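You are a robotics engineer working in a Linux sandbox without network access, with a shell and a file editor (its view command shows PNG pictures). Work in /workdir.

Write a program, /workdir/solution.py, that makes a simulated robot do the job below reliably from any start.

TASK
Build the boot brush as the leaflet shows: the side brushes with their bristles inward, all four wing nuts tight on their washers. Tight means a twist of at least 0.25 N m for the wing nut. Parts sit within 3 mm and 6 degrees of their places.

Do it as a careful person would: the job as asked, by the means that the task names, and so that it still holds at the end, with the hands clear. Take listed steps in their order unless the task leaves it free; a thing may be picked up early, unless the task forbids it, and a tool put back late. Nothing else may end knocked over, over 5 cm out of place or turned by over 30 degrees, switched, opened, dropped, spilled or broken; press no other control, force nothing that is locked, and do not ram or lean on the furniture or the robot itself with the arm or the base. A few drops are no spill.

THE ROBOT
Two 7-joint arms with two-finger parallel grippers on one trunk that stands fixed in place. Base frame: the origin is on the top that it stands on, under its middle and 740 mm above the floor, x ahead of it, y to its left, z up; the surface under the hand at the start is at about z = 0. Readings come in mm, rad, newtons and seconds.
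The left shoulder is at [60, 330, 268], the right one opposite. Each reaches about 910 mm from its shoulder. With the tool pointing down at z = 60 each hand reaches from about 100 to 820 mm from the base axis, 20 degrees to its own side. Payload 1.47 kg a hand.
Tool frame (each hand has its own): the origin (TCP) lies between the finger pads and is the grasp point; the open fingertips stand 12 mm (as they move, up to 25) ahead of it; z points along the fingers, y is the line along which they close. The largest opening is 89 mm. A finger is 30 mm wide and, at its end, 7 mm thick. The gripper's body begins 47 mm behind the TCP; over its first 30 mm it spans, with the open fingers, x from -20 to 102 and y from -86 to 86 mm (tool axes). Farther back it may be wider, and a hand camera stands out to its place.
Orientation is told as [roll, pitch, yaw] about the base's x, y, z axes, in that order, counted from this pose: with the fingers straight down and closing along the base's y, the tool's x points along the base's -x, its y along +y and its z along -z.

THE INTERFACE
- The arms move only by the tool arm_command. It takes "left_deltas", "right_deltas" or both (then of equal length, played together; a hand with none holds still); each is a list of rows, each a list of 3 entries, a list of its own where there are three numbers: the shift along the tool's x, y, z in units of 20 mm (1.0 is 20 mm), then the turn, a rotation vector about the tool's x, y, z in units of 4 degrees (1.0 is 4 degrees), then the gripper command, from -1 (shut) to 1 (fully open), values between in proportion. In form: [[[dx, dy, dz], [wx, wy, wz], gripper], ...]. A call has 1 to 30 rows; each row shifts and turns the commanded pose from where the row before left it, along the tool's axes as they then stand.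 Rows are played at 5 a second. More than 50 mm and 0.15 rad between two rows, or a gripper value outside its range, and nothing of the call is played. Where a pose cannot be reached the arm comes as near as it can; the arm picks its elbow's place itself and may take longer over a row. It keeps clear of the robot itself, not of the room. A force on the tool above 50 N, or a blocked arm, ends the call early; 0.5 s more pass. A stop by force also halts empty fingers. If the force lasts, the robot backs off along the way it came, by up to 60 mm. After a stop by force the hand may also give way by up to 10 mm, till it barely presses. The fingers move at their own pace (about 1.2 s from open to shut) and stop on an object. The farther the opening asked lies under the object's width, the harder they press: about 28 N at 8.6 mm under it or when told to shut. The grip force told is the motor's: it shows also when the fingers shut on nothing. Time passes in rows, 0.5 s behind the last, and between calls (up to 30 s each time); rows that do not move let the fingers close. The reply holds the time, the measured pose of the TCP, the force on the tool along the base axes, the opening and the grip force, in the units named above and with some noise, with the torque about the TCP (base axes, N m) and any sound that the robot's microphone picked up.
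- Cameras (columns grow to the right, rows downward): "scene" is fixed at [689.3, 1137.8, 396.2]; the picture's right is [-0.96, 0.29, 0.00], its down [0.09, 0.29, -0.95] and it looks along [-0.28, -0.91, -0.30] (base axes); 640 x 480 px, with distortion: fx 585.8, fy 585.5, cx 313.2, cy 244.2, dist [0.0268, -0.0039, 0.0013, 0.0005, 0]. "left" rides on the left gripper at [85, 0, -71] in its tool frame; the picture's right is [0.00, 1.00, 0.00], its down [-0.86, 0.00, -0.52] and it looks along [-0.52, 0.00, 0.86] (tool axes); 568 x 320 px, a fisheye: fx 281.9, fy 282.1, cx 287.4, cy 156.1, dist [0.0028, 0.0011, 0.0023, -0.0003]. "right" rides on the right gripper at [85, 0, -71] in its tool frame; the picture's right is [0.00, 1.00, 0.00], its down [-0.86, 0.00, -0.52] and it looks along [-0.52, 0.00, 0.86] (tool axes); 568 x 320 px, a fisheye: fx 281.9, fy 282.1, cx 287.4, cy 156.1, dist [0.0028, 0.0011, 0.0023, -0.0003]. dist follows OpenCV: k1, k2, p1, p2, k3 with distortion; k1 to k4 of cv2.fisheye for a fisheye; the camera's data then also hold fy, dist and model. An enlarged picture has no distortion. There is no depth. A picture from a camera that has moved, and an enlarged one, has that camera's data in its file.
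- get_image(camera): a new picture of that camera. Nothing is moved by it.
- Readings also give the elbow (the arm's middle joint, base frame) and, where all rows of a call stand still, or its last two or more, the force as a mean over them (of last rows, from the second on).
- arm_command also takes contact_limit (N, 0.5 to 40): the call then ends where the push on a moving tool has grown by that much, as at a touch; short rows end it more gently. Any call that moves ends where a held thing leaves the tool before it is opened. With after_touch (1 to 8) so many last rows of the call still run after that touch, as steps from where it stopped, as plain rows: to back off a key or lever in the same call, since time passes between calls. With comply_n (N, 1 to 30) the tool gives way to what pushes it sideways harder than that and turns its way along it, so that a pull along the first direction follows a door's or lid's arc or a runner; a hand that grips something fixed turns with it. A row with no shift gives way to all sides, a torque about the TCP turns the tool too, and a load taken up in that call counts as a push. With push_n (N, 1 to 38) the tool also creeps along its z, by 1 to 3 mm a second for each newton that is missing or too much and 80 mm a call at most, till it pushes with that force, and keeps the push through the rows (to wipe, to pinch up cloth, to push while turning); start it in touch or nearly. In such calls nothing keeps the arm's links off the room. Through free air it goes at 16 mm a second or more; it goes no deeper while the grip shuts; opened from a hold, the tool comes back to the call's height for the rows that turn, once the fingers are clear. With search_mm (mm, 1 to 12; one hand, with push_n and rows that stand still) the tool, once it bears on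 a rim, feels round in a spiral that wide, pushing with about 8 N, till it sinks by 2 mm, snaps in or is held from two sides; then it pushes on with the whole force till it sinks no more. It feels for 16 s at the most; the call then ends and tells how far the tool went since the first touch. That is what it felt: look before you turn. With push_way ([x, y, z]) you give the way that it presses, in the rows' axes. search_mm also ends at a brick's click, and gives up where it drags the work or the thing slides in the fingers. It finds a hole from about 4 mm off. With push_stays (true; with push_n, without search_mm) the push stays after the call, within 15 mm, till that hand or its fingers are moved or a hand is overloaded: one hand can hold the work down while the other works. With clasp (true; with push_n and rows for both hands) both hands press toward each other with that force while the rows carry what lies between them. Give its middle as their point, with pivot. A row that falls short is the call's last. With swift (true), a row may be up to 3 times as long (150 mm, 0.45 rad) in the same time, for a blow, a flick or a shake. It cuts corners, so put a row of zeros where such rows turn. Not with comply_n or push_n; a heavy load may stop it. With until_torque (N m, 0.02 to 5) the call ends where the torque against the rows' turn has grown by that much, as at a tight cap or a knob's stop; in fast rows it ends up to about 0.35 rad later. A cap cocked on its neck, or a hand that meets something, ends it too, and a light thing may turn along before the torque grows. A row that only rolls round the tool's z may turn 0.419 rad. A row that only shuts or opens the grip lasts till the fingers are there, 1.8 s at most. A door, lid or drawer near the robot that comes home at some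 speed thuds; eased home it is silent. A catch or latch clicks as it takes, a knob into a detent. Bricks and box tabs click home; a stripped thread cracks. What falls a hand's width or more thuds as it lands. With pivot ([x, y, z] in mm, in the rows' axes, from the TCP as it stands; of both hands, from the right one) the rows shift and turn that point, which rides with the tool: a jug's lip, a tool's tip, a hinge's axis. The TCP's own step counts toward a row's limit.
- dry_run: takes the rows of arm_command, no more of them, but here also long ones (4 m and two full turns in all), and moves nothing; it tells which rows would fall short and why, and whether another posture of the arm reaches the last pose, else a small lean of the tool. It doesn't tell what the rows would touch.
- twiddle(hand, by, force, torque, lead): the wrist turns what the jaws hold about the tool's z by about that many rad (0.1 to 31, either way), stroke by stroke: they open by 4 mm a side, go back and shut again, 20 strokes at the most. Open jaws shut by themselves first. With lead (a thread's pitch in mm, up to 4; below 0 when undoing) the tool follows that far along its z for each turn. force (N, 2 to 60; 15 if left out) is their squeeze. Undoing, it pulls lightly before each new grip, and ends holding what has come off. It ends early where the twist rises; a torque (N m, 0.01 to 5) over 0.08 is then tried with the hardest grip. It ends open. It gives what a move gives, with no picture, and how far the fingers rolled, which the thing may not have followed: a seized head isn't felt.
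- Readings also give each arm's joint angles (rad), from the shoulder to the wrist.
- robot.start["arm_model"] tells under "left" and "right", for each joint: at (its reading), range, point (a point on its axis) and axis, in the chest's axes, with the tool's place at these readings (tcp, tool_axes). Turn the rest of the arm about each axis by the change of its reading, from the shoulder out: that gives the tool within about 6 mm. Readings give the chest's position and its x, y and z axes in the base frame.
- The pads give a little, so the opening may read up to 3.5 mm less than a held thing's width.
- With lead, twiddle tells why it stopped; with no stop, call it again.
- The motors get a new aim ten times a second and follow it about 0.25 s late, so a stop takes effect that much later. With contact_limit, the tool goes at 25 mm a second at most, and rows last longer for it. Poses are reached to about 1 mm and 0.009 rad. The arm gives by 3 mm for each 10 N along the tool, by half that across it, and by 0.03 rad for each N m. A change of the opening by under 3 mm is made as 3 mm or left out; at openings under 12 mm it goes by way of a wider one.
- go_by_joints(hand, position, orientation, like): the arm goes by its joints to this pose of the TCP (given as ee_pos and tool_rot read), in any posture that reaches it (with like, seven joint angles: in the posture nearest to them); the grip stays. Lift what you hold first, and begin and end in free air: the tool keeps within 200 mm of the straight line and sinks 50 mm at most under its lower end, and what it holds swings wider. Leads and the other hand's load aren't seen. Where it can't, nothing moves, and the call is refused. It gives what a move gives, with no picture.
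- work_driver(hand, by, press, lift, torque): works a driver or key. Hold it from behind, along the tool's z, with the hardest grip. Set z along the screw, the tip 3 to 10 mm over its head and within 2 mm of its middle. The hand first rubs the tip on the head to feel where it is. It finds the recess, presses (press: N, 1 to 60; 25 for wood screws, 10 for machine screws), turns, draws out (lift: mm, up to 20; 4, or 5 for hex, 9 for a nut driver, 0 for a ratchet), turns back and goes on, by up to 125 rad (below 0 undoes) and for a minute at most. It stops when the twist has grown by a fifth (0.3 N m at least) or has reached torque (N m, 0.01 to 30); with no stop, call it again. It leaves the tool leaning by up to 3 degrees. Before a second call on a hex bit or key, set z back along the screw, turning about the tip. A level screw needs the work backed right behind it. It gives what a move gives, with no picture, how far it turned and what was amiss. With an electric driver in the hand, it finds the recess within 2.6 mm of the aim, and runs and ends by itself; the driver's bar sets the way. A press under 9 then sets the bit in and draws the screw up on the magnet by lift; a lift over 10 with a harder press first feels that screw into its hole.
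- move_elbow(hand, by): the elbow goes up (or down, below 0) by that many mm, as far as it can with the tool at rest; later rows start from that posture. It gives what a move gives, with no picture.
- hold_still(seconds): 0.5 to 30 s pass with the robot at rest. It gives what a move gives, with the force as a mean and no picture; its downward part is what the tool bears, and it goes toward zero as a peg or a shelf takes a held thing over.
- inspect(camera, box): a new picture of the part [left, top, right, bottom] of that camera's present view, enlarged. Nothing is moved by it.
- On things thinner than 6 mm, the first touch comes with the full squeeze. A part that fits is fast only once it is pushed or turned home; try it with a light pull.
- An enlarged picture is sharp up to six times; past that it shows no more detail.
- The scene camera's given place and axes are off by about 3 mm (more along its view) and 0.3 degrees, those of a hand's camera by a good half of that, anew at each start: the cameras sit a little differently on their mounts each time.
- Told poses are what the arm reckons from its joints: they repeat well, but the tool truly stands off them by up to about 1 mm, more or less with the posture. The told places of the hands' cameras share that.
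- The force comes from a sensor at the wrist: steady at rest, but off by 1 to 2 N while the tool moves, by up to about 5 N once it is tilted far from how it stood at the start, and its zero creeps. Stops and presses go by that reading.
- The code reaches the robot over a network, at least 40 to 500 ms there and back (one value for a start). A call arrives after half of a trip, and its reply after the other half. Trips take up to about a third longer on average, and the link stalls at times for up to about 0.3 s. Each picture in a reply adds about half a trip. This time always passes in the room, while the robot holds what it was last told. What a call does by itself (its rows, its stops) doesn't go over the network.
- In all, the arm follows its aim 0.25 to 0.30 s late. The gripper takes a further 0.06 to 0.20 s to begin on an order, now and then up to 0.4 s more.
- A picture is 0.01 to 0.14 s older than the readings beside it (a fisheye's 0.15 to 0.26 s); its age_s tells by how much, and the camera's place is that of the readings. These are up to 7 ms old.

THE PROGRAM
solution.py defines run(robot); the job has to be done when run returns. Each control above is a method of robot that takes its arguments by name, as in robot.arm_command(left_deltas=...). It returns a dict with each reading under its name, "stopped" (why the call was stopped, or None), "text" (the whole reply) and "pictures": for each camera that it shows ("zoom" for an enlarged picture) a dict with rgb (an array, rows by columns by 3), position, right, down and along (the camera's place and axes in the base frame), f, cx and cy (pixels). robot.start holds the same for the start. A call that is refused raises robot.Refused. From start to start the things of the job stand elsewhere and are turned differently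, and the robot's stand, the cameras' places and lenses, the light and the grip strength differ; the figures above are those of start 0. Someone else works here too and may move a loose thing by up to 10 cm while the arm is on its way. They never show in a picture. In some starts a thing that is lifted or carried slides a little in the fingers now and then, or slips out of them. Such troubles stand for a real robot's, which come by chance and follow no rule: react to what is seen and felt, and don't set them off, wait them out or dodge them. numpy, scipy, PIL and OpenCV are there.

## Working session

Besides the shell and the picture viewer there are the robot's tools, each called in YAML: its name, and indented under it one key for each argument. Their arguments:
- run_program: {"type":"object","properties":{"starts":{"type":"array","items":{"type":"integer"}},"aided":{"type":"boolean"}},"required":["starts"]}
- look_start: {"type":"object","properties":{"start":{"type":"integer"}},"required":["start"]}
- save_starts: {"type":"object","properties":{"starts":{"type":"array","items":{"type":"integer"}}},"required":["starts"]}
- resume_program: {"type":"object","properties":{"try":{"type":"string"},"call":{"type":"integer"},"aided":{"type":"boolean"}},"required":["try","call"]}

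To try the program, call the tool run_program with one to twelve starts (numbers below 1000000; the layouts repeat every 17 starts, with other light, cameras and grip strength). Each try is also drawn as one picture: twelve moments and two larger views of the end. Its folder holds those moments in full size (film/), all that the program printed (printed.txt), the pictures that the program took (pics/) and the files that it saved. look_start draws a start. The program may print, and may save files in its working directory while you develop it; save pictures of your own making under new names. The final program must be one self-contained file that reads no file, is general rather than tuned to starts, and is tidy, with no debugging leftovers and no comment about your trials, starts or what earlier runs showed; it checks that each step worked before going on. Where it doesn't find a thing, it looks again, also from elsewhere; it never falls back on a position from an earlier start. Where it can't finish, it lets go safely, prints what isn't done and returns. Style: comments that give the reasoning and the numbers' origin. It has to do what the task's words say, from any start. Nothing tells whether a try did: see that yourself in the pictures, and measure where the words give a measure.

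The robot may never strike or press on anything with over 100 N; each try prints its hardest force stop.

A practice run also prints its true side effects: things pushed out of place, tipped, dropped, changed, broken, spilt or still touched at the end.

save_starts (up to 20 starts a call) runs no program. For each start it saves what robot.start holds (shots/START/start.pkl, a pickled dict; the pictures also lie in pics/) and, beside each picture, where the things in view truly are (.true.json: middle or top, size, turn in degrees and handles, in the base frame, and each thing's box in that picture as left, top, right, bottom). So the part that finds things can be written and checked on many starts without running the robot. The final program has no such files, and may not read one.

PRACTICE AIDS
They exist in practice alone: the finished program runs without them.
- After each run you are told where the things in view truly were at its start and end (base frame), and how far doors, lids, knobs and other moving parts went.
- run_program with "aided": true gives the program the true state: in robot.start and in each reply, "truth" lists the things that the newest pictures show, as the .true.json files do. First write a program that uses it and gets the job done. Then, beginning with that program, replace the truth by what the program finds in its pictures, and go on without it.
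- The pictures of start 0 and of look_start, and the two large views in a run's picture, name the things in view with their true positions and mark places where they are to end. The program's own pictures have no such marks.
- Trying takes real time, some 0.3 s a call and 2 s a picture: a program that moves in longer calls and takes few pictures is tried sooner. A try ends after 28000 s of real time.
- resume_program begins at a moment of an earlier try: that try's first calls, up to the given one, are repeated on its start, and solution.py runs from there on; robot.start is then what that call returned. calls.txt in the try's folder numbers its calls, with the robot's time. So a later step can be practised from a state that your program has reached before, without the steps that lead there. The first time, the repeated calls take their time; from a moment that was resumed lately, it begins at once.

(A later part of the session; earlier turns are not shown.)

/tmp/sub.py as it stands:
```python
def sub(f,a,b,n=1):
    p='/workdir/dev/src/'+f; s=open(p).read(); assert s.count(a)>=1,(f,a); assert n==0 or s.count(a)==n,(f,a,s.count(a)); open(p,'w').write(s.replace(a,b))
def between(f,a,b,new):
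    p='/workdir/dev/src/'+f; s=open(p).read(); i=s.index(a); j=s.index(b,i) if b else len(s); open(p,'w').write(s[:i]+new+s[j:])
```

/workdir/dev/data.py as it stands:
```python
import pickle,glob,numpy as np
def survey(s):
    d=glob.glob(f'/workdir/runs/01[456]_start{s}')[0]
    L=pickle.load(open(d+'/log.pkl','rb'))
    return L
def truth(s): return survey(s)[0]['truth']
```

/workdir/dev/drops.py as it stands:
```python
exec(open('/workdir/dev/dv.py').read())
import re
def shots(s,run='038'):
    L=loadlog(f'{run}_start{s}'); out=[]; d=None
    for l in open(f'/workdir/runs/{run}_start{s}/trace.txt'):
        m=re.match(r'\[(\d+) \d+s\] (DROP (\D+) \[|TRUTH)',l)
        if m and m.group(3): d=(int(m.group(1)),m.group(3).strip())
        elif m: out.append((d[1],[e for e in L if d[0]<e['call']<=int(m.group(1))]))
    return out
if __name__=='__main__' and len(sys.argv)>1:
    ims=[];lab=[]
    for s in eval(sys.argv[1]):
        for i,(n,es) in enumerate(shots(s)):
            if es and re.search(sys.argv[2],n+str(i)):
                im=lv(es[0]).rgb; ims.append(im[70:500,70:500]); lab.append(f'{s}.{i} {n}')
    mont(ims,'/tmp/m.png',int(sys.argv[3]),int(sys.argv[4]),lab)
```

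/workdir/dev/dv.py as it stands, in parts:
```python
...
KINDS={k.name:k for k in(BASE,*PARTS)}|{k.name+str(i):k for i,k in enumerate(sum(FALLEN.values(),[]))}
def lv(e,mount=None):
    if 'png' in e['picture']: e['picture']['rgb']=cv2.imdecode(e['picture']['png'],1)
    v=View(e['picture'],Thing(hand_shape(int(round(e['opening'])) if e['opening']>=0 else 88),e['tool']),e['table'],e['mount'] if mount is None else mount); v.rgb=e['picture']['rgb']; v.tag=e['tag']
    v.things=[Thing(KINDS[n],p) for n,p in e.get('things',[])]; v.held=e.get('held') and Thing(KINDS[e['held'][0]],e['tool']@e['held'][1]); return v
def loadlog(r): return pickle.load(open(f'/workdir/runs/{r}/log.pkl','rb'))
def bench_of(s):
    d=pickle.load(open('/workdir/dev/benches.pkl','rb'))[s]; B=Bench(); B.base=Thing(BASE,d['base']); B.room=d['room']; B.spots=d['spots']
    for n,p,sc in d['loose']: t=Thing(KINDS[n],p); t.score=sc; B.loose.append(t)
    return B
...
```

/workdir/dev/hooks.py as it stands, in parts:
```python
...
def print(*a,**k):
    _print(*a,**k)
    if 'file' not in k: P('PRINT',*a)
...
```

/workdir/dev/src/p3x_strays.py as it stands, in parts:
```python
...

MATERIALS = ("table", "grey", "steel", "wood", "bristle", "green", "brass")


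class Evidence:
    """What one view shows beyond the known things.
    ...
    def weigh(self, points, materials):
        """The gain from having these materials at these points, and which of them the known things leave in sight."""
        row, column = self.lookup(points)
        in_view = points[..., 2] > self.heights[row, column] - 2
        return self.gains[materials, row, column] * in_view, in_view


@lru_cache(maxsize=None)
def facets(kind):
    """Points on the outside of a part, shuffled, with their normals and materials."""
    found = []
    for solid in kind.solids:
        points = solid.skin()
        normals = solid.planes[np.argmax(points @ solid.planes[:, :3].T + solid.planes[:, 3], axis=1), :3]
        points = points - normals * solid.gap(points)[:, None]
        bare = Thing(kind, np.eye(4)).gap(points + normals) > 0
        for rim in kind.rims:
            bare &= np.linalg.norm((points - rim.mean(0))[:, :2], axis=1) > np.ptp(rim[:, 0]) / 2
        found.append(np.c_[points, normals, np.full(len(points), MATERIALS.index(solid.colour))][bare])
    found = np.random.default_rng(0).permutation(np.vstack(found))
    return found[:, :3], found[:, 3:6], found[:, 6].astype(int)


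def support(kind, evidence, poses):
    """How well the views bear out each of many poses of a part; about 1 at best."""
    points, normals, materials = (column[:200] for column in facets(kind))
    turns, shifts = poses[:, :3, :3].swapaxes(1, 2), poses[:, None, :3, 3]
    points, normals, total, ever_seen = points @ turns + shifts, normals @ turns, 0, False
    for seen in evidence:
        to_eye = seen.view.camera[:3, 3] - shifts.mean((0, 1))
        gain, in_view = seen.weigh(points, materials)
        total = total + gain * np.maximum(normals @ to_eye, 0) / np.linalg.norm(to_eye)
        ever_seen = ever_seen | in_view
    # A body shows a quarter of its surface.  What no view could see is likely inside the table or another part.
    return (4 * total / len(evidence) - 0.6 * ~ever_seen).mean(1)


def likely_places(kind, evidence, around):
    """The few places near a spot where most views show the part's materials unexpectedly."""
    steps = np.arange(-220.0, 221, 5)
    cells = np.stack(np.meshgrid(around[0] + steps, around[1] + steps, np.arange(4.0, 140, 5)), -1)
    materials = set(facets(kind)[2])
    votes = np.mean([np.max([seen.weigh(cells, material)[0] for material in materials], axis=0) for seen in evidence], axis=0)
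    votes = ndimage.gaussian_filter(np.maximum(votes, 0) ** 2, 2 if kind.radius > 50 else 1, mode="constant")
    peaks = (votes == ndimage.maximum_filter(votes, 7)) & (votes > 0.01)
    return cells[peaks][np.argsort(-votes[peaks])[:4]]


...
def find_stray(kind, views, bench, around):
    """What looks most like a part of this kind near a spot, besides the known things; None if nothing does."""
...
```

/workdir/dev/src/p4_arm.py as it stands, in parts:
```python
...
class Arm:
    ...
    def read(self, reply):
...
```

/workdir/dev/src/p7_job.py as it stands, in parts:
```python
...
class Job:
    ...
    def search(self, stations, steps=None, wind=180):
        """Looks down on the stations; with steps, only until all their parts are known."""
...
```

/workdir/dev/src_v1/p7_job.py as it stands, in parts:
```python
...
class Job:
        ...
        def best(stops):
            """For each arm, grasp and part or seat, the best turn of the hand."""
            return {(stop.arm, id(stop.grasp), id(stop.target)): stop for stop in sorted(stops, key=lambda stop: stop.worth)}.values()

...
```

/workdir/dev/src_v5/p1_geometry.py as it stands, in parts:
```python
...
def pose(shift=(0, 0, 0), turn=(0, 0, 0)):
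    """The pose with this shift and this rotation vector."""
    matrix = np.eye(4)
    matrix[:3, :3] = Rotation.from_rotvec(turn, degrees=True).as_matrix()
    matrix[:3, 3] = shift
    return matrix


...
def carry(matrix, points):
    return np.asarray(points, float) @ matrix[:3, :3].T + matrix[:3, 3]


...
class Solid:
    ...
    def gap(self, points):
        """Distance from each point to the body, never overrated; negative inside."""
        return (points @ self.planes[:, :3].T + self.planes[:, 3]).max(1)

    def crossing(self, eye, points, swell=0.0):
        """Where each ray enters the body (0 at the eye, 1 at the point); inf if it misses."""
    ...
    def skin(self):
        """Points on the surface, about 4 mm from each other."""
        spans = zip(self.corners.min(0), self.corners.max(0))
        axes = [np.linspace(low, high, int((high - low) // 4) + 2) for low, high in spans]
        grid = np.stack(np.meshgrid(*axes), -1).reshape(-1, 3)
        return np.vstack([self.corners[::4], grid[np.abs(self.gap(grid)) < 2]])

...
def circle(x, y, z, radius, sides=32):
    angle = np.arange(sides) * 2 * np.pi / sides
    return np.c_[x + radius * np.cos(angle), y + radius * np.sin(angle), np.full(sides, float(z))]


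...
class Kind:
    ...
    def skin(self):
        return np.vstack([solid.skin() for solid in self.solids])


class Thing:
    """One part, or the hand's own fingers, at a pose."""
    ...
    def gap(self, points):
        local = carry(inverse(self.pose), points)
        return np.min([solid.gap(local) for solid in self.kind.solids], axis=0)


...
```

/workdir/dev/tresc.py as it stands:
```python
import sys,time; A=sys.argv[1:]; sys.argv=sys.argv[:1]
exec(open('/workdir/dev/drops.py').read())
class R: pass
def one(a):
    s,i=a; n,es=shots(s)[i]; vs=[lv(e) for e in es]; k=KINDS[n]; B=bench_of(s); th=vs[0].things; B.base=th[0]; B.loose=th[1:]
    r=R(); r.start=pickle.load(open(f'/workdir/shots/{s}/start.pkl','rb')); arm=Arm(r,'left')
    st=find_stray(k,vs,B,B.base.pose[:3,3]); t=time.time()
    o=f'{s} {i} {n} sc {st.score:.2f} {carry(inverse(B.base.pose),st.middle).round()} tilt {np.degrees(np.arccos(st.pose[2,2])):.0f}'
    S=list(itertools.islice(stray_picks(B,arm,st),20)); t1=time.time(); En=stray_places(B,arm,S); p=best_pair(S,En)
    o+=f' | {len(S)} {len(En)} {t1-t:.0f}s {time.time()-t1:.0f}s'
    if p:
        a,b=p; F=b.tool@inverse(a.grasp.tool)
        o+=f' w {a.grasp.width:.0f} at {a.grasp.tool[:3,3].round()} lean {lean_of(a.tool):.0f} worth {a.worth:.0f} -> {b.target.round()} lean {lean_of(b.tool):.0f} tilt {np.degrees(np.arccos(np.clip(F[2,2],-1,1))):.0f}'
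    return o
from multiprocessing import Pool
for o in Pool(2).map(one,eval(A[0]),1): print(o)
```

View /tmp/m.png

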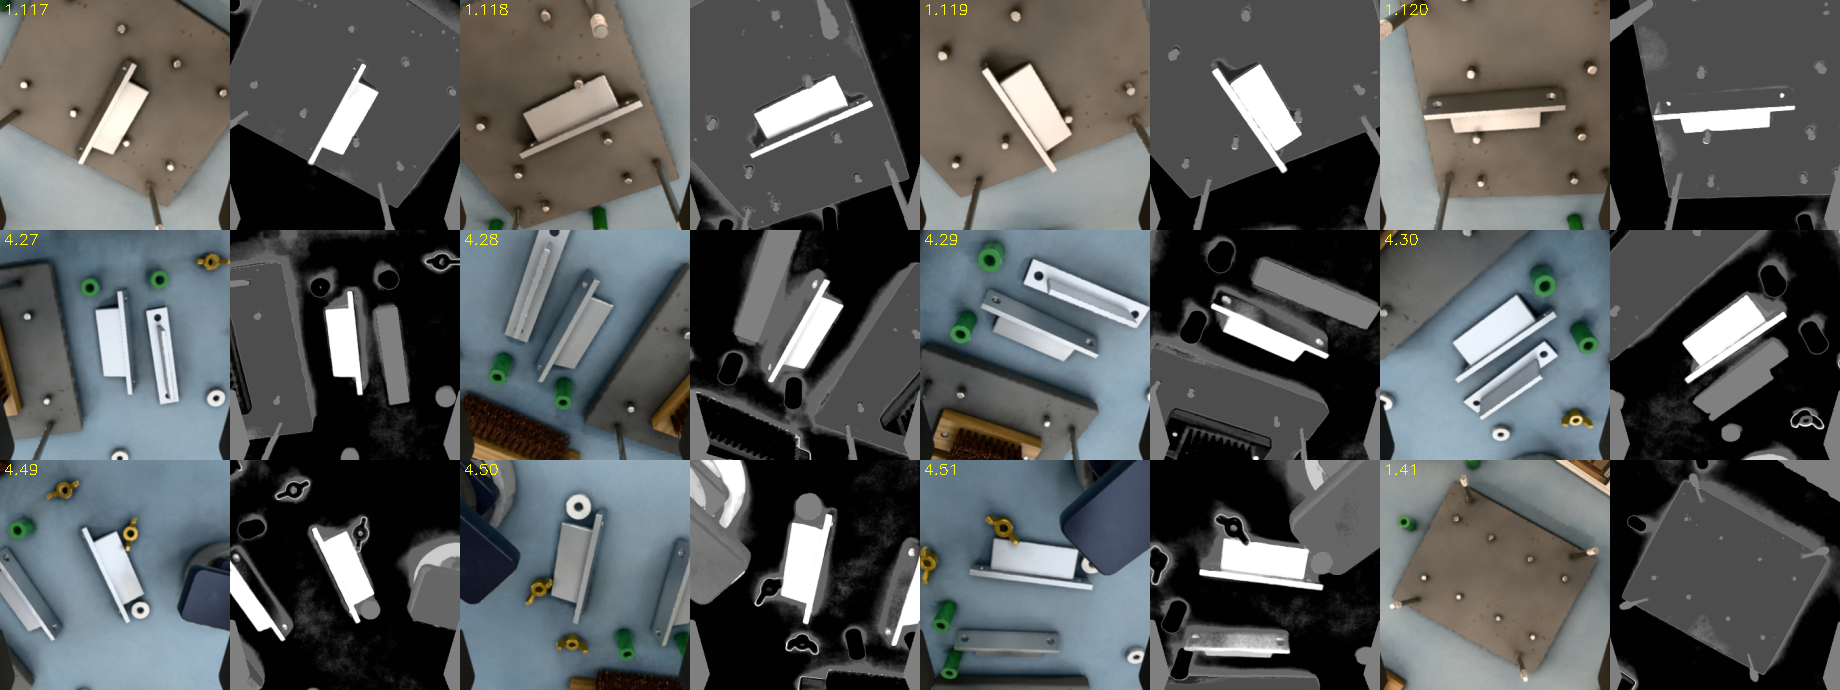

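```bash
cd /workdir; python3 - <<'E'
exec(open('/tmp/sub.py').read())
f='p3x_strays.py'
between(f,'@lru_cache(maxsize=None)\ndef facets','def likely_places','''@lru_cache(maxsize=None)
def facets(kind):
    """Points on the outside of a part, shuffled; their materials; and how much each shows from each of the SIGHTS."""
    found = []
    for solid in kind.solids:
        points = solid.skin()
        normals = solid.planes[np.argmax(points @ solid.planes[:, :3].T + solid.planes[:, 3], axis=1), :3]
        points = points - normals * solid.gap(points)[:, None]
        bare = Thing(kind, np.eye(4)).gap(points + normals) > 0
        for rim in kind.rims:
            bare &= np.linalg.norm((points - rim.mean(0))[:, :2], axis=1) > np.ptp(rim[:, 0]) / 2
        found.append(np.c_[points, normals, np.full(len(points), MATERIALS.index(solid.colour))][bare])
    points, normals, materials = np.hsplit(np.random.default_rng(0).permutation(np.vstack(found)), (3, 6))
    unhidden = [np.min([solid.crossing(1000 * way, points + normals / 2) for solid in kind.solids], axis=0) > 1 for way in SIGHTS]
    shown = np.maximum(SIGHTS @ normals.T, 0) * unhidden
    return points, materials[:, 0].astype(int), shown / shown.mean()


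def support(kind, evidence, poses):
    """How well the views bear out each of many poses of a part, judged by 300 of its points; about 1 at best."""
    points, materials, shown = facets(kind)
    points, total, ever_seen = points[:300] @ poses[:, :3, :3].swapaxes(1, 2) + poses[:, None, :3, 3], 0, False
    for seen in evidence:
        to_eye = np.einsum("kij,ki->kj", poses[:, :3, :3], seen.view.camera[:3, 3] - poses[:, :3, 3])
        gain, in_view = seen.weigh(points, materials[:300])
        total = total + gain * shown[np.argmax(to_eye @ SIGHTS.T, axis=1), :300] / len(evidence)
        ever_seen = ever_seen | in_view
    return (total - 0.6 * ~ever_seen).mean(1)            # what no view could see is likely inside the table or another part


''')
sub(f,'set(facets(kind)[2])','set(facets(kind)[1])')
sub(f,'''"green", "brass")
''','''"green", "brass")
SIGHTS = np.vstack([circle(0, 0, np.cos(polar), np.sin(polar), round(48 * np.sin(polar)))
                    for polar in np.radians(np.arange(3.75, 180, 7.5))])      # directions all round, 7.5 degrees apart
''')
E
cat > dev/tstray2.py <<'E'
exec(open('/workdir/dev/dv.py').read())
import re,time
def cases(pat,kinds):
    for f in sorted(glob.glob(f'/workdir/runs/{pat}/trace.txt')):
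        for l in open(f):
            m=re.search(r'STRAY (\D+) #(\d+)-(\d+) \[([^\]]*)\]',l)
            if m and re.search(kinds,m.group(1)): yield f.split('/')[-2],m.group(1),int(m.group(2)),int(m.group(3)),[float(x) for x in m.group(4).split()]
def one(c):
    r,n,a,b,at=c; L=loadlog(r); es=L[a:b+1]; vs=[lv(e) for e in es]; k=KINDS[n]; B=bench_of(int(r.split('start')[1])%17); B.things=lambda:vs[0].things
    t=time.time(); st=find_stray(k,vs,B,at); o=f'{r[1:3]}.{r[9:]} {n[:6]} #{a}-{b}'
    if not st: return o+' None'
    c=carry(st.pose,(k.corners.min(0)+k.corners.max(0))/2); T=min((t for e in es for t in e['truth'] if n in t['name']),key=lambda t:np.linalg.norm(t['centre']-c),default=dict(centre=c+99,tilt=-1))
    return o+f' sc {st.score:.2f} e{np.linalg.norm(c-T["centre"]):.0f} {np.degrees(np.arccos(st.pose[2,2])):.0f}/{T["tilt"]}'
from multiprocessing import Pool
O=Pool(2).map(one,list(cases(*sys.argv[1:3])),1)
for i in range(0,len(O),2): print(' | '.join(O[i:i+2]))
E
OMP_NUM_THREADS=1 python3 dev/tstray2.py '039*' scraper;  OMP_NUM_THREADS=1 python3 dev/tresc.py '[(3,0),(4,0),(5,0),(10,4),(11,5)]' | cut -d'|' -f1
```

```text
39.1 scrape #109-112 sc 0.77 e1 106/106 | 39.1 scrape #113-116 sc 0.86 e1 108/106
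39.1 scrape #113-121 sc 0.85 e0 107/106 | 39.2 scrape #23-26 sc 1.05 e1 107/106
39.2 scrape #27-30 sc 0.96 e1 109/106 | 39.2 scrape #27-35 sc 0.96 e1 107/106
39.3 scrape #51-54 sc 0.65 e3 2/0 | 39.3 scrape #51-59 sc 0.61 e3 0/0
39.4 scrape #23-26 sc 1.09 e1 108/106 | 39.4 scrape #23-31 sc 0.99 e1 108/106
39.4 scrape #32-35 sc 0.99 e1 107/106 | 39.4 scrape #32-40 sc 0.93 e1 107/106
39.4 scrape #45-48 sc 0.78 e1 106/106 | 39.4 scrape #45-53 sc 0.84 e0 106/106
39.4 scrape #57-60 sc 0.00 e187 98/106 | 39.4 scrape #61-64 sc 1.01 e1 109/106
39.4 scrape #61-69 sc 0.60 e1 107/106 | 39.4 scrape #72-75 sc 0.00 e244 101/106
39.4 scrape #76-79 sc 0.97 e1 107/106 | 39.4 scrape #76-84 sc 0.89 e0 108/106
39.5 scrape #63-66 sc 0.48 e1 0/0 | 39.5 scrape #63-71 sc 0.43 e1 1/0
39.6 scrape #27-30 sc 0.47 e1 1/0 | 39.6 scrape #27-35 sc 0.41 e1 0/0
3 0 scraper sc 1.14 [179.  -2.   8.] tilt 105 
4 0 scraper sc 0.59 [-143.    6.   21.] tilt 138 
5 0 scraper sc 0.59 [121.  -0.  47.] tilt 34 
10 4 wing nut sc 0.17 [ 48. -12.  77.] tilt 7 
11 5 wing nut sc 0.19 [ 41. -16.  78.] tilt 2 
```

```bash
cd /workdir && wc -l dev/src/*.py && cat dev/src/p7_job.py
```

```text
   268 dev/src/p1_geometry.py
   247 dev/src/p2_vision.py
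   223 dev/src/p3_finding.py
   153 dev/src/p3x_strays.py
   315 dev/src/p4_arm.py
   165 dev/src/p5_plan.py
    91 dev/src/p5x_rescue.py
    83 dev/src/p6_nut.py
   488 dev/src/p7_job.py
  2033 total
# --------------------------------------------------------------------------
# The job
# --------------------------------------------------------------------------

# Where the camera looks down for the parts, in the base's frame: first around it, then farther out.
NEAR_STATIONS = ((260, 40), (260, -120), (0, 0), (-260, -120), (-260, 40))
FAR_STATIONS = ((-200, 170), (-420, 80), (-420, -120), (0, -150), (420, -120), (420, 80), (200, 200), (0, 200))
SPARE_TRIES = 14        # in each step


class Job:
    """The arm nearer to the work does all of it.  The other one is folded away, as the two would be in each other's way."""

    def __init__(self, robot):
        arms = [Arm(robot, "left"), Arm(robot, "right")]
        self.middle = np.mean([arm.tool[:3, 3] for arm in arms], axis=0) * (1, 1, 0)          # of the work, roughly
        self.arm, self.idle = sorted(arms, key=lambda arm: arm.radius(self.middle))
        self.bench = Bench()
        self.held = None                                  # the part in the hand, in the tool's frame
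        self.width = None                                 # the opening at which it is held
        self.taken_from = None                            # where it stood
        self.mishap = self.middle                         # where the hand was when it last may have lost or upset a part
        self.failed = []                                  # pairs of pick and place that did not work
        self.tight = 0                                    # wing nuts

    # -- looking around

    def look_at(self, target, distance=450, wind=180, tilt=LOOK_DOWN):
        """A view of the target, from about the side asked; None if the arm gets to no such place."""
        arm, target = self.arm, np.array(target, float)
        for swing, lean in itertools.product((0, -30, 30, -60, 60, -100, 100), (tilt, 15, 0)):
            goal = arm.viewpoint(target, distance, wind + swing, lean)
            if (arm.suits(goal) and clearance(goal, FULL_OPENING, self.bench.room) > 20
                    and arm.can_follow(arm.route(arm.aim, goal))):
                arm.go(goal)
                return arm.look()
        return None

    def locate_base(self):
        """Looks down on the middle of the work, then on places around it."""
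        bench = self.bench
        for dx, dy in ((0, 0), (-120, 0), (0, -120), (120, 0), (0, 120), (-200, -200), (200, 200), (200, -200), (-200, 200)):
            view = self.look_at(self.middle + (dx, dy, 0), 480)
            # The base looks the same either way round: its frame stays as it was, at first with x to the left.
            base = view and find_base(view, bench.built, heading(bench.base.pose) if bench.base else 90)
            if base:
                bench.base, self.middle = base, base.pose[:3, 3]
                return view
        raise Setback("the base is nowhere to be seen")

    def calibrate(self):
        """Finds how the camera sits on the hand, from five sides of the base."""
        for _ in range(3):
            self.locate_base()
            centre = carry(self.bench.base.pose, (0, 0, PLATE_TOP))
            views = [self.look_at(centre, *stand) for stand in ((430, 180), (360, 95), (325, 40, 0), (325, 200, 0), (360, 265))]
            views = [view for view in views if view]
            mount, base, share = calibrate(self.bench.base, views, [])
            if len(views) >= 3 and share > 0.8:
                self.arm.mount, self.bench.base = mount, base
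                return views
        raise Setback("the camera's views of the base do not agree")

    def review(self, spot, distance=450):
        """Looks down on a spot of the table and takes in what is there now."""
        view = self.look_at(spot, distance)
        if view:
            self.bench.note(view)

    def knows_of(self, kind, count):
        return len(self.bench.of_kind(kind)) + len(self.bench.fallen(kind)) >= count

    def search(self, stations, steps=None, wind=180):
        """Looks down on the stations; with steps, only until all their parts are known."""
        views = []
        for station in stations:
            if steps and all(self.knows_of(kind, len(seats)) for kind, seats in steps):
                break
            view = self.look_at(carry(self.bench.base.pose, (*station, 0)), wind=wind)
            if view:
                self.bench.note(view)
                views.append(view)
        return views

    def survey(self):
        self.arm.rise(350)
        self.idle.rise(350)
        self.idle.fold_away()
        self.bench.map_room(self.calibrate() + self.search(NEAR_STATIONS) + self.search(FAR_STATIONS, STEPS))

    # -- one part

    def plan(self, starts, ends):
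        """The best pair of a pick and a place that the arm can do with one grasp, or None."""
        def doubted(stop):
            """What has failed is next tried in another way, if there is a good one."""
            gaps = [apart(stop.tool, other.tool) for pair in self.failed for other in pair]
            return stop._replace(worth=stop.worth - sum(2 + 4 * (angle < 40) for distance, angle in gaps if distance < 50))

        arm = self.arm
        starts, ends = list(map(doubted, starts)), list(map(doubted, ends))
        for _ in range(80):
            pick, place = best_pair(starts, ends) or (None, None)
            if not pick:
                break
            there = arm.route(arm.aim, lookout(pick.tool, pick.grasp)) + [pick.tool]
            if not arm.can_follow(arm.route(arm.aim, place.tool)):
                ends = [stop for stop in ends if stop is not place]
            elif not arm.can_follow(there) or not arm.can_follow(there + arm.route(pick.tool, place.tool)):
                starts = [stop for stop in starts if stop is not pick]
            else:
                self.failed.append((pick, place))         # until it has worked
                self.mishap = pick.target.middle
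                return pick, place
        return None

    def choose(self, kind, ends):
        """How to take a loose part of this kind to one of the places."""
        pair = self.plan(picks(self.bench, self.arm, kind), ends)
        if not pair:
            self.bench.loose = [thing for thing in self.bench.loose if thing.kind is not kind]        # to be sought anew
            raise Setback(f"no {kind.name} is in sight and in reach")
        return pair

    def take(self, pick):
        """Looks at the part from close by, grips it and lifts it."""
        arm, grasp, kind = self.arm, pick.grasp, pick.target.kind
        arm.go(lookout(pick.tool, grasp))
        self.bench.note(arm.look())
        known = next((thing for thing in self.bench.loose if thing.kind.name == kind.name
                      and np.linalg.norm(thing.middle - pick.target.middle) < 15), None)
        if not known:
            raise Setback(f"the {kind.name} is no longer where it was")
        turn = heading(pick.target.pose) + pick.turn - heading(known.pose)
        swing = wrapped(turn, kind.symmetry) if kind.symmetry else 0
        if abs(swing) > 30 or known.kind.pitch != kind.pitch:
            raise Setback(f"the {kind.name} lies otherwise than was thought")
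        part = known.pose @ upright(0, 0, 0, turn - swing)
        tool = part @ grasp.tool
        if clearance(tool, grasp.width + PICK_ROOM, self.bench.obstacles(known.middle, but=known)) < 0:
            raise Setback(f"there is no room for the fingers at the {kind.name}")

        self.bench.loose.remove(known)                    # if the grasp fails, it has to be found anew
        arm.asked = grasp.width + PICK_ROOM
        arm.shift(raised(tool, LOOK_ABOVE - 10))
        arm.reach_down(tool, kind.height + 35 - tool[2, 3])           # the fingertips are then 10 mm over the part
        arm.grip(0)
        if abs(arm.opening - grasp.width) > 3.5:
            raise Setback(f"the fingers did not close on the {kind.name}")
        # Closing has centred and squared the part.  It still stands on the table, which gives its height.
        in_hand = inverse(grasp.tool)
        in_hand[[0, 2], 3] = (inverse(arm.tool) @ part)[[0, 2], 3]
        held = Thing(known.kind, in_hand)
        self.held = held if kind.pitch else self.in_hand(held, arm.look(), self.bench.things())
        self.width = grasp.width
        self.taken_from = self.held.on(arm.tool).pose
        arm.shift(raised(arm.aim, 60), 15)

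    @staticmethod
    def in_hand(held, view, neighbours=()):
        """How the view shows a part in the hand that was last known to lie there as held.

        neighbours: what may hide some of it, while it still stands on the table.
        A picture tells its height to 2 mm only, so the known height is kept unless the part has slid.
        """
        kind, before = held.kind, held.on(view.hand.pose)
        turn = 0.7 if kind.symmetry else 0
        if kind.radius < 50:                              # seen aslant: sliding would show as a shift along x
            part, share = fit(before, view, neighbours, (2, 0.7, 0, 0, 0, turn), 4)
            shifted = apart(before.pose, part.pose)[0] > 1
            if not neighbours and (shifted or share < 0.85):
                slid, found = fit(before, view, [], (3, 0.7, 3, 0, 4, turn), 10)
                if shifted or found > share + 0.1:
                    part, share = slid, found
        else:
            part, share = fit(before, view, neighbours, (3, 0.7, 2, 0.7, 2, turn), 8)
            if abs(part.pose[2, 3] - before.pose[2, 3] - 1) < 2:          # blur makes it seem 1 mm nearer
                part.pose[2, 3] = before.pose[2, 3]
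        if share < 0.55:                                  # a background of its own colour swallows up to 0.4 of its edges
            raise Setback(f"the {kind.name} is not seen in the hand as it was taken")
        return part.on(inverse(view.hand.pose))

    def check_grip(self):
        if abs(self.arm.opening - self.width) > 3.5:
            raise Setback(f"the {self.held.kind.name} has slipped in the fingers")

    def sight(self, place):
        """From one picture: how the part lies in the hand, and where its seat is."""
        arm, bench, kind = self.arm, self.bench, self.held.kind
        view = arm.look()
        self.held = self.in_hand(self.held, view)
        part = self.held.on(arm.tool)
        base, share = fit(bench.base, view, [part], (1, 1, 0, 0, 0, 0.3), 4, bench.built)
        seat = base.pose @ place.target
        if share > 0.6 and kind.radius < 50:
            stud, found = fit(Thing(STUD, at_height(seat, 0)), view, [part, *bench.assembly()[1:]], (1.5, 1.5, 0, 0, 0, 0), 4)
            if found > 0.75:                              # unless the part hides it
                seat, share = at_height(stud.pose, seat[2, 3]), found
        if share < 0.75:
            raise Setback("the base is not where it was")
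        return seat @ upright(0, 0, 0, place.turn)

    def held_height(self):
        """The height of the held part's underside."""
        return self.held.on(self.arm.tool).pose[2, 3]

    def lower(self, edges, rest):
        """Lowers the held part to the height rest, creeping past the edges on its way; tells whether it got there."""
        arm = self.arm
        home = rest + min((edges[0] - rest) / 2, 12)      # a part that has slid in the fingers seems up to 7 mm too high
        arm.hold(arm.aim)
        unloaded = arm.force, arm.torque
        for edge in edges:
            if self.held_height() > edge + 6:
                arm.sink(self.held_height() - edge - 3, 4)
            if not arm.ease(self.held_height() - edge + 4, unloaded):
                return False
        for _ in range(5):
            caught = arm.sink(self.held_height() - rest - 3, 8) and self.held_height() > home
            if not caught or not arm.ease(3, unloaded):
                break
        arm.sink(min(self.held_height() - rest, 5) + (0 if self.held.kind is SPACER else 2.5), 3, 0.8)
        return self.held_height() < home

    def lift_off(self, z):
        """Draws the held part off again; tells whether that worked.

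        A wedged part rights itself while the fingers are open, and may then slide down to its seat.
        """
        arm = self.arm
        for _ in range(3):
            if not arm.sink(self.held_height() - z, 10, 2):
                return True
            arm.grip(self.width + RELEASE_ROOM)
            try:
                self.held = self.in_hand(self.held, arm.look())
            except Setback:
                break
            arm.grip(0)
        return False

    def insert(self, place):
        """Puts the held part over its pins or studs: where it is seen to fit, or failing that a little beside it."""
        arm, kind = self.arm, self.held.kind
        entry = PIN_TOP if kind in (SOLE, SCRAPER) else STUD_TOP
        rest = THREAD_AT if kind is NUT else release_height(kind, place.grasp, place.target)

        def holding_at(seat, z):
            return at_height(seat, z) @ inverse(self.held.pose)

        self.check_grip()
        arm.go(holding_at(self.bench.base.pose @ place.target @ upright(0, 0, 0, place.turn), entry + HOVER))
        for miss in ((0, 0), (0, 0), (2.5, 0), (-2.5, 0), (0, 2), (0, -2)):
            self.check_grip()
            seat = self.sight(place) @ upright(*miss)
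            arm.shift(holding_at(seat, entry + 12))
            arm.settle(holding_at(seat, entry + 3))
            if self.lower((entry, STUD_LEDGE) if kind is SIDE else (entry,), rest):
                return
            if abs(self.held_height() - entry) < 6:       # it stood on top, which tells its true height in the hand
                self.held.pose = inverse(arm.tool) @ at_height(self.held.on(arm.tool).pose, entry)
            if not self.lift_off(entry + HOVER):
                return                                    # the look at its seat will tell
        raise Setback(f"the {kind.name} does not go onto its seat")

    def let_go(self, opening):
        arm = self.arm
        arm.grip(opening)
        if self.held:
            self.held, self.mishap = None, arm.tool[:3, 3]
        arm.shift(raised(arm.aim, 70), 15)
        arm.grip(FULL_OPENING)

    def seen_at(self, part):
        """Looks for the part near its pose in the base's frame; returns it as seen, or None."""
        arm, bench = self.arm, self.bench
        others = [other for other in bench.built if other is not part]
        for wind in (None, 180, 90, 270):                 # first from where the hand is
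            view = self.look_at(part.on(bench.base.pose).middle, 260, wind, 0) if wind else arm.look()
            if view:
                base = fit(bench.base, view, [part.on(bench.base.pose)], (1, 1, 0, 0, 0, 0.3), 4, others)[0]
                seen = on_seat(part.on(base.pose), view, [other.on(base.pose) for other in others])
                if seen:
                    return seen.on(inverse(base.pose))
        return None

    def take_on_stud(self, nut):
        """Brings the open fingers round a nut that is on its stud."""
        arm, where = self.arm, nut.on(self.bench.base.pose).pose
        tools = [hand_pose(where[:3, 3] + (0, 0, HUB_HOLD), heading(where) + turn) for turn in (0, 180)]
        tool = min(tools, key=lambda tool: abs(arm.wind(tool) - 235))
        arm.asked = WINGS_CLEAR
        arm.go(raised(tool, 60))
        arm.reach_down(tool, 30)

    def screw_down(self, nut, in_hand):
        """Tightens a nut that is on its stud, and sees that it has come down to its washer."""
        self.held = None
        self.bench.built.append(nut)
        for _ in range(4):
            tight = False
            try:
                if in_hand:
                    Screwing(self.arm).run()
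                    tight = True
            except Setback as setback:
                print(f"Trying again: {setback}.")
            self.let_go(WINGS_CLEAR)
            seen = self.seen_at(nut)
            if not seen:
                self.bench.built.remove(nut)
                raise Setback("the wing nut is not on its stud")
            if tight and seen.pose[2, 3] < NUT_AT + 3:
                self.tight += 1
                return
            self.take_on_stud(seen)
            in_hand = True
        raise Setback("a wing nut cannot be tightened")

    def fit_one(self, kind, seats):
        """Puts one part on one of the seats."""
        pick, place = self.choose(kind, places(self.bench, self.arm, kind, seats))
        self.take(pick)
        self.insert(place)
        self.failed.pop()
        part = Thing(kind, place.target)
        if kind is NUT:
            self.screw_down(part, in_hand=screws_on(pick.grasp))
        else:
            self.let_go(pick.grasp.width + RELEASE_ROOM)
            if not self.seen_at(part):
                raise Setback(f"the {kind.name} is not in its place")
            self.bench.built.append(part)

    # -- mishaps

    def set_down(self, tool):
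        """Lowers the held part onto the table by feel, with the hand near this pose."""
        self.mishap = tool[:3, 3]
        self.arm.go(raised(tool, 60))
        self.arm.sink(50, 4)
        self.arm.sink(14, 3, 1)

    def stand_up(self, kind):
        """Takes a fallen part to a free spot and sets it on its foot, or lays it there so that this can be done next."""
        pick, place = self.choose(kind, clearings(self.bench, self.arm, kind))
        self.take(pick)
        self.check_grip()
        self.set_down(place.tool)
        self.let_go(pick.grasp.width + PICK_ROOM)
        self.arm.untwist()
        self.review(place.target, 300)

    def seek_stray(self, kind, spot):
        """Looks round a spot from several sides, and then more closely at what may be the part."""
        views, stray = [], None
        for distance, winds, least in ((380, (70, 180, 290), 0.05), (270, (40, 130, 230, 320), 0.18)):
            spot = (*spot[:2], 40)
            views += [self.look_at(spot, distance + 50)] + [self.look_at(spot, distance, wind, 0) for wind in winds]
            views = [view for view in views if view]
            stray = find_stray(kind, views, self.bench, spot) if len(views) > 1 else None
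            if not stray or stray.score < least:
                return None
            spot = stray.middle
        return stray

    def rescue(self, stray):
        """Takes a stray to a free spot and sets it down as upright as can be; tells whether there was a way."""
        arm, kind = self.arm, stray.kind
        starts = list(itertools.islice(stray_picks(self.bench, arm, stray), 20))
        pick, place = self.plan(starts, stray_places(self.bench, arm, starts)) or (None, None)
        if not pick:
            return False
        arm.asked = pick.grasp.width + STRAY_ROOM
        arm.go(drawn_back(pick.tool, RUN_IN))
        arm.settle(drawn_back(pick.tool, RUN_IN))
        arm.play(steps_to(arm.aim, drawn_back(arm.aim, -RUN_IN), 5), contact_limit=4)
        if apart(arm.tool, pick.tool)[0] > 4:
            raise Setback("the fingers met something on their way in")
        arm.grip(0)
        if abs(arm.opening - pick.grasp.width) > 3.5:
            raise Setback(f"the fingers did not close on the {kind.name}")
        self.held, self.width = Thing(kind, inverse(pick.grasp.tool)), pick.grasp.width
        self.taken_from = self.held.on(place.tool).pose
        if arm.sink(-60, 15):
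            self.held = None
            raise Setback(f"the {kind.name} is caught on something")
        self.check_grip()
        self.set_down(place.tool)
        arm.grip(self.width + RELEASE_ROOM)
        self.held = None
        arm.shift(drawn_back(arm.aim, RUN_IN), 5)
        self.let_go(arm.asked)
        arm.untwist()
        self.review(place.target, 350)
        return True

    def recover(self, kind):
        """Looks for a part that stands neither on the table nor on a seat; tells whether it could be fetched."""
        spots = [self.mishap, self.bench.base.middle]
        for spot in spots[:1 + (np.linalg.norm((spots[0] - spots[1])[:2]) > 80)]:
            stray = self.seek_stray(kind, spot)
            if stray:
                return self.rescue(stray)
        return False

    def check_seats(self, kind, seats):
        """A part that is missing from the table may have dropped onto its seat."""
        for part in (Thing(kind, seat) for seat in seats):
            if not self.seen_at(part):
                continue
            if kind is NUT:
                self.screw_down(part, in_hand=False)
            else:
                self.bench.built.append(part)

    def free_hand(self):
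        """Sets what the hand holds back where it stood, and lifts the open hand."""
        arm = self.arm
        arm.rest(1)                                       # fingers that have lost their part shut meanwhile
        if self.held and arm.opening > 2:
            self.set_down(self.taken_from @ inverse(self.held.pose))
        self.let_go(max(arm.asked, arm.opening + RELEASE_ROOM))

    # -- the whole job

    def free_seats(self, kind, seats):
        return [seat for seat in seats if not any(part.kind is kind and part.pose is seat for part in self.bench.built)]

    def do_step(self, kind, seats):
        """One step of the leaflet.  After a setback the hand is freed and the table looked at anew."""
        bench, setbacks, troubled = self.bench, 0, False
        self.failed = []
        for _ in range(len(seats) + SPARE_TRIES):
            try:
                if troubled:
                    self.free_hand()
                self.arm.untwist()
                if troubled:
                    bench.note(self.locate_base())
                    self.review(self.mishap)
                    troubled = False
                free, wind = self.free_seats(kind, seats), (180, 180, 130, 230)[setbacks % 4]
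                self.search(NEAR_STATIONS + FAR_STATIONS, [(kind, free)], wind)
                if not self.knows_of(kind, len(free)):
                    self.check_seats(kind, free)
                free = self.free_seats(kind, seats)
                if not free:
                    return
                if not self.knows_of(kind, len(free)) and self.recover(kind):
                    continue
                if bench.fallen(kind) and not bench.of_kind(kind):
                    self.stand_up(bench.fallen(kind)[0].kind)
                else:
                    self.fit_one(kind, free)
            except Setback as setback:
                print(f"Trying again: {setback}.")
                setbacks, troubled, bench.upset = setbacks + 1, True, True
        raise Setback(f"too many tries at a {kind.name} have failed")

    def build(self):
        self.survey()
        for kind, seats in STEPS:
            self.do_step(kind, seats)

    def withdraw(self):
        """Leaves the hand empty and clear of the work."""
        if self.held or self.arm.aim[2, 3] < GUARD_Z:
            self.free_hand()
        self.arm.go(self.arm.in_lane(self.arm.bearing(self.middle), 350, 180))

    def left_to_do(self):
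        tasks = [(len(self.free_seats(kind, seats)), f"{kind.name} to fit") for kind, seats in STEPS]
        tasks.append((len(STUDS) - self.tight, "wing nut to tighten"))
        return [f"{count} x {task}" for count, task in tasks if count]


def run(robot):
    job = Job(robot)
    for stage in (job.build, job.withdraw):
        try:
            stage()
        except (Setback, robot.Refused) as trouble:
            print(f"Stopped: {trouble}.")
    undone = job.left_to_do()
    print("Not done: " + ", ".join(undone) + "." if undone else "The boot brush is built and its wing nuts are tight.")
```

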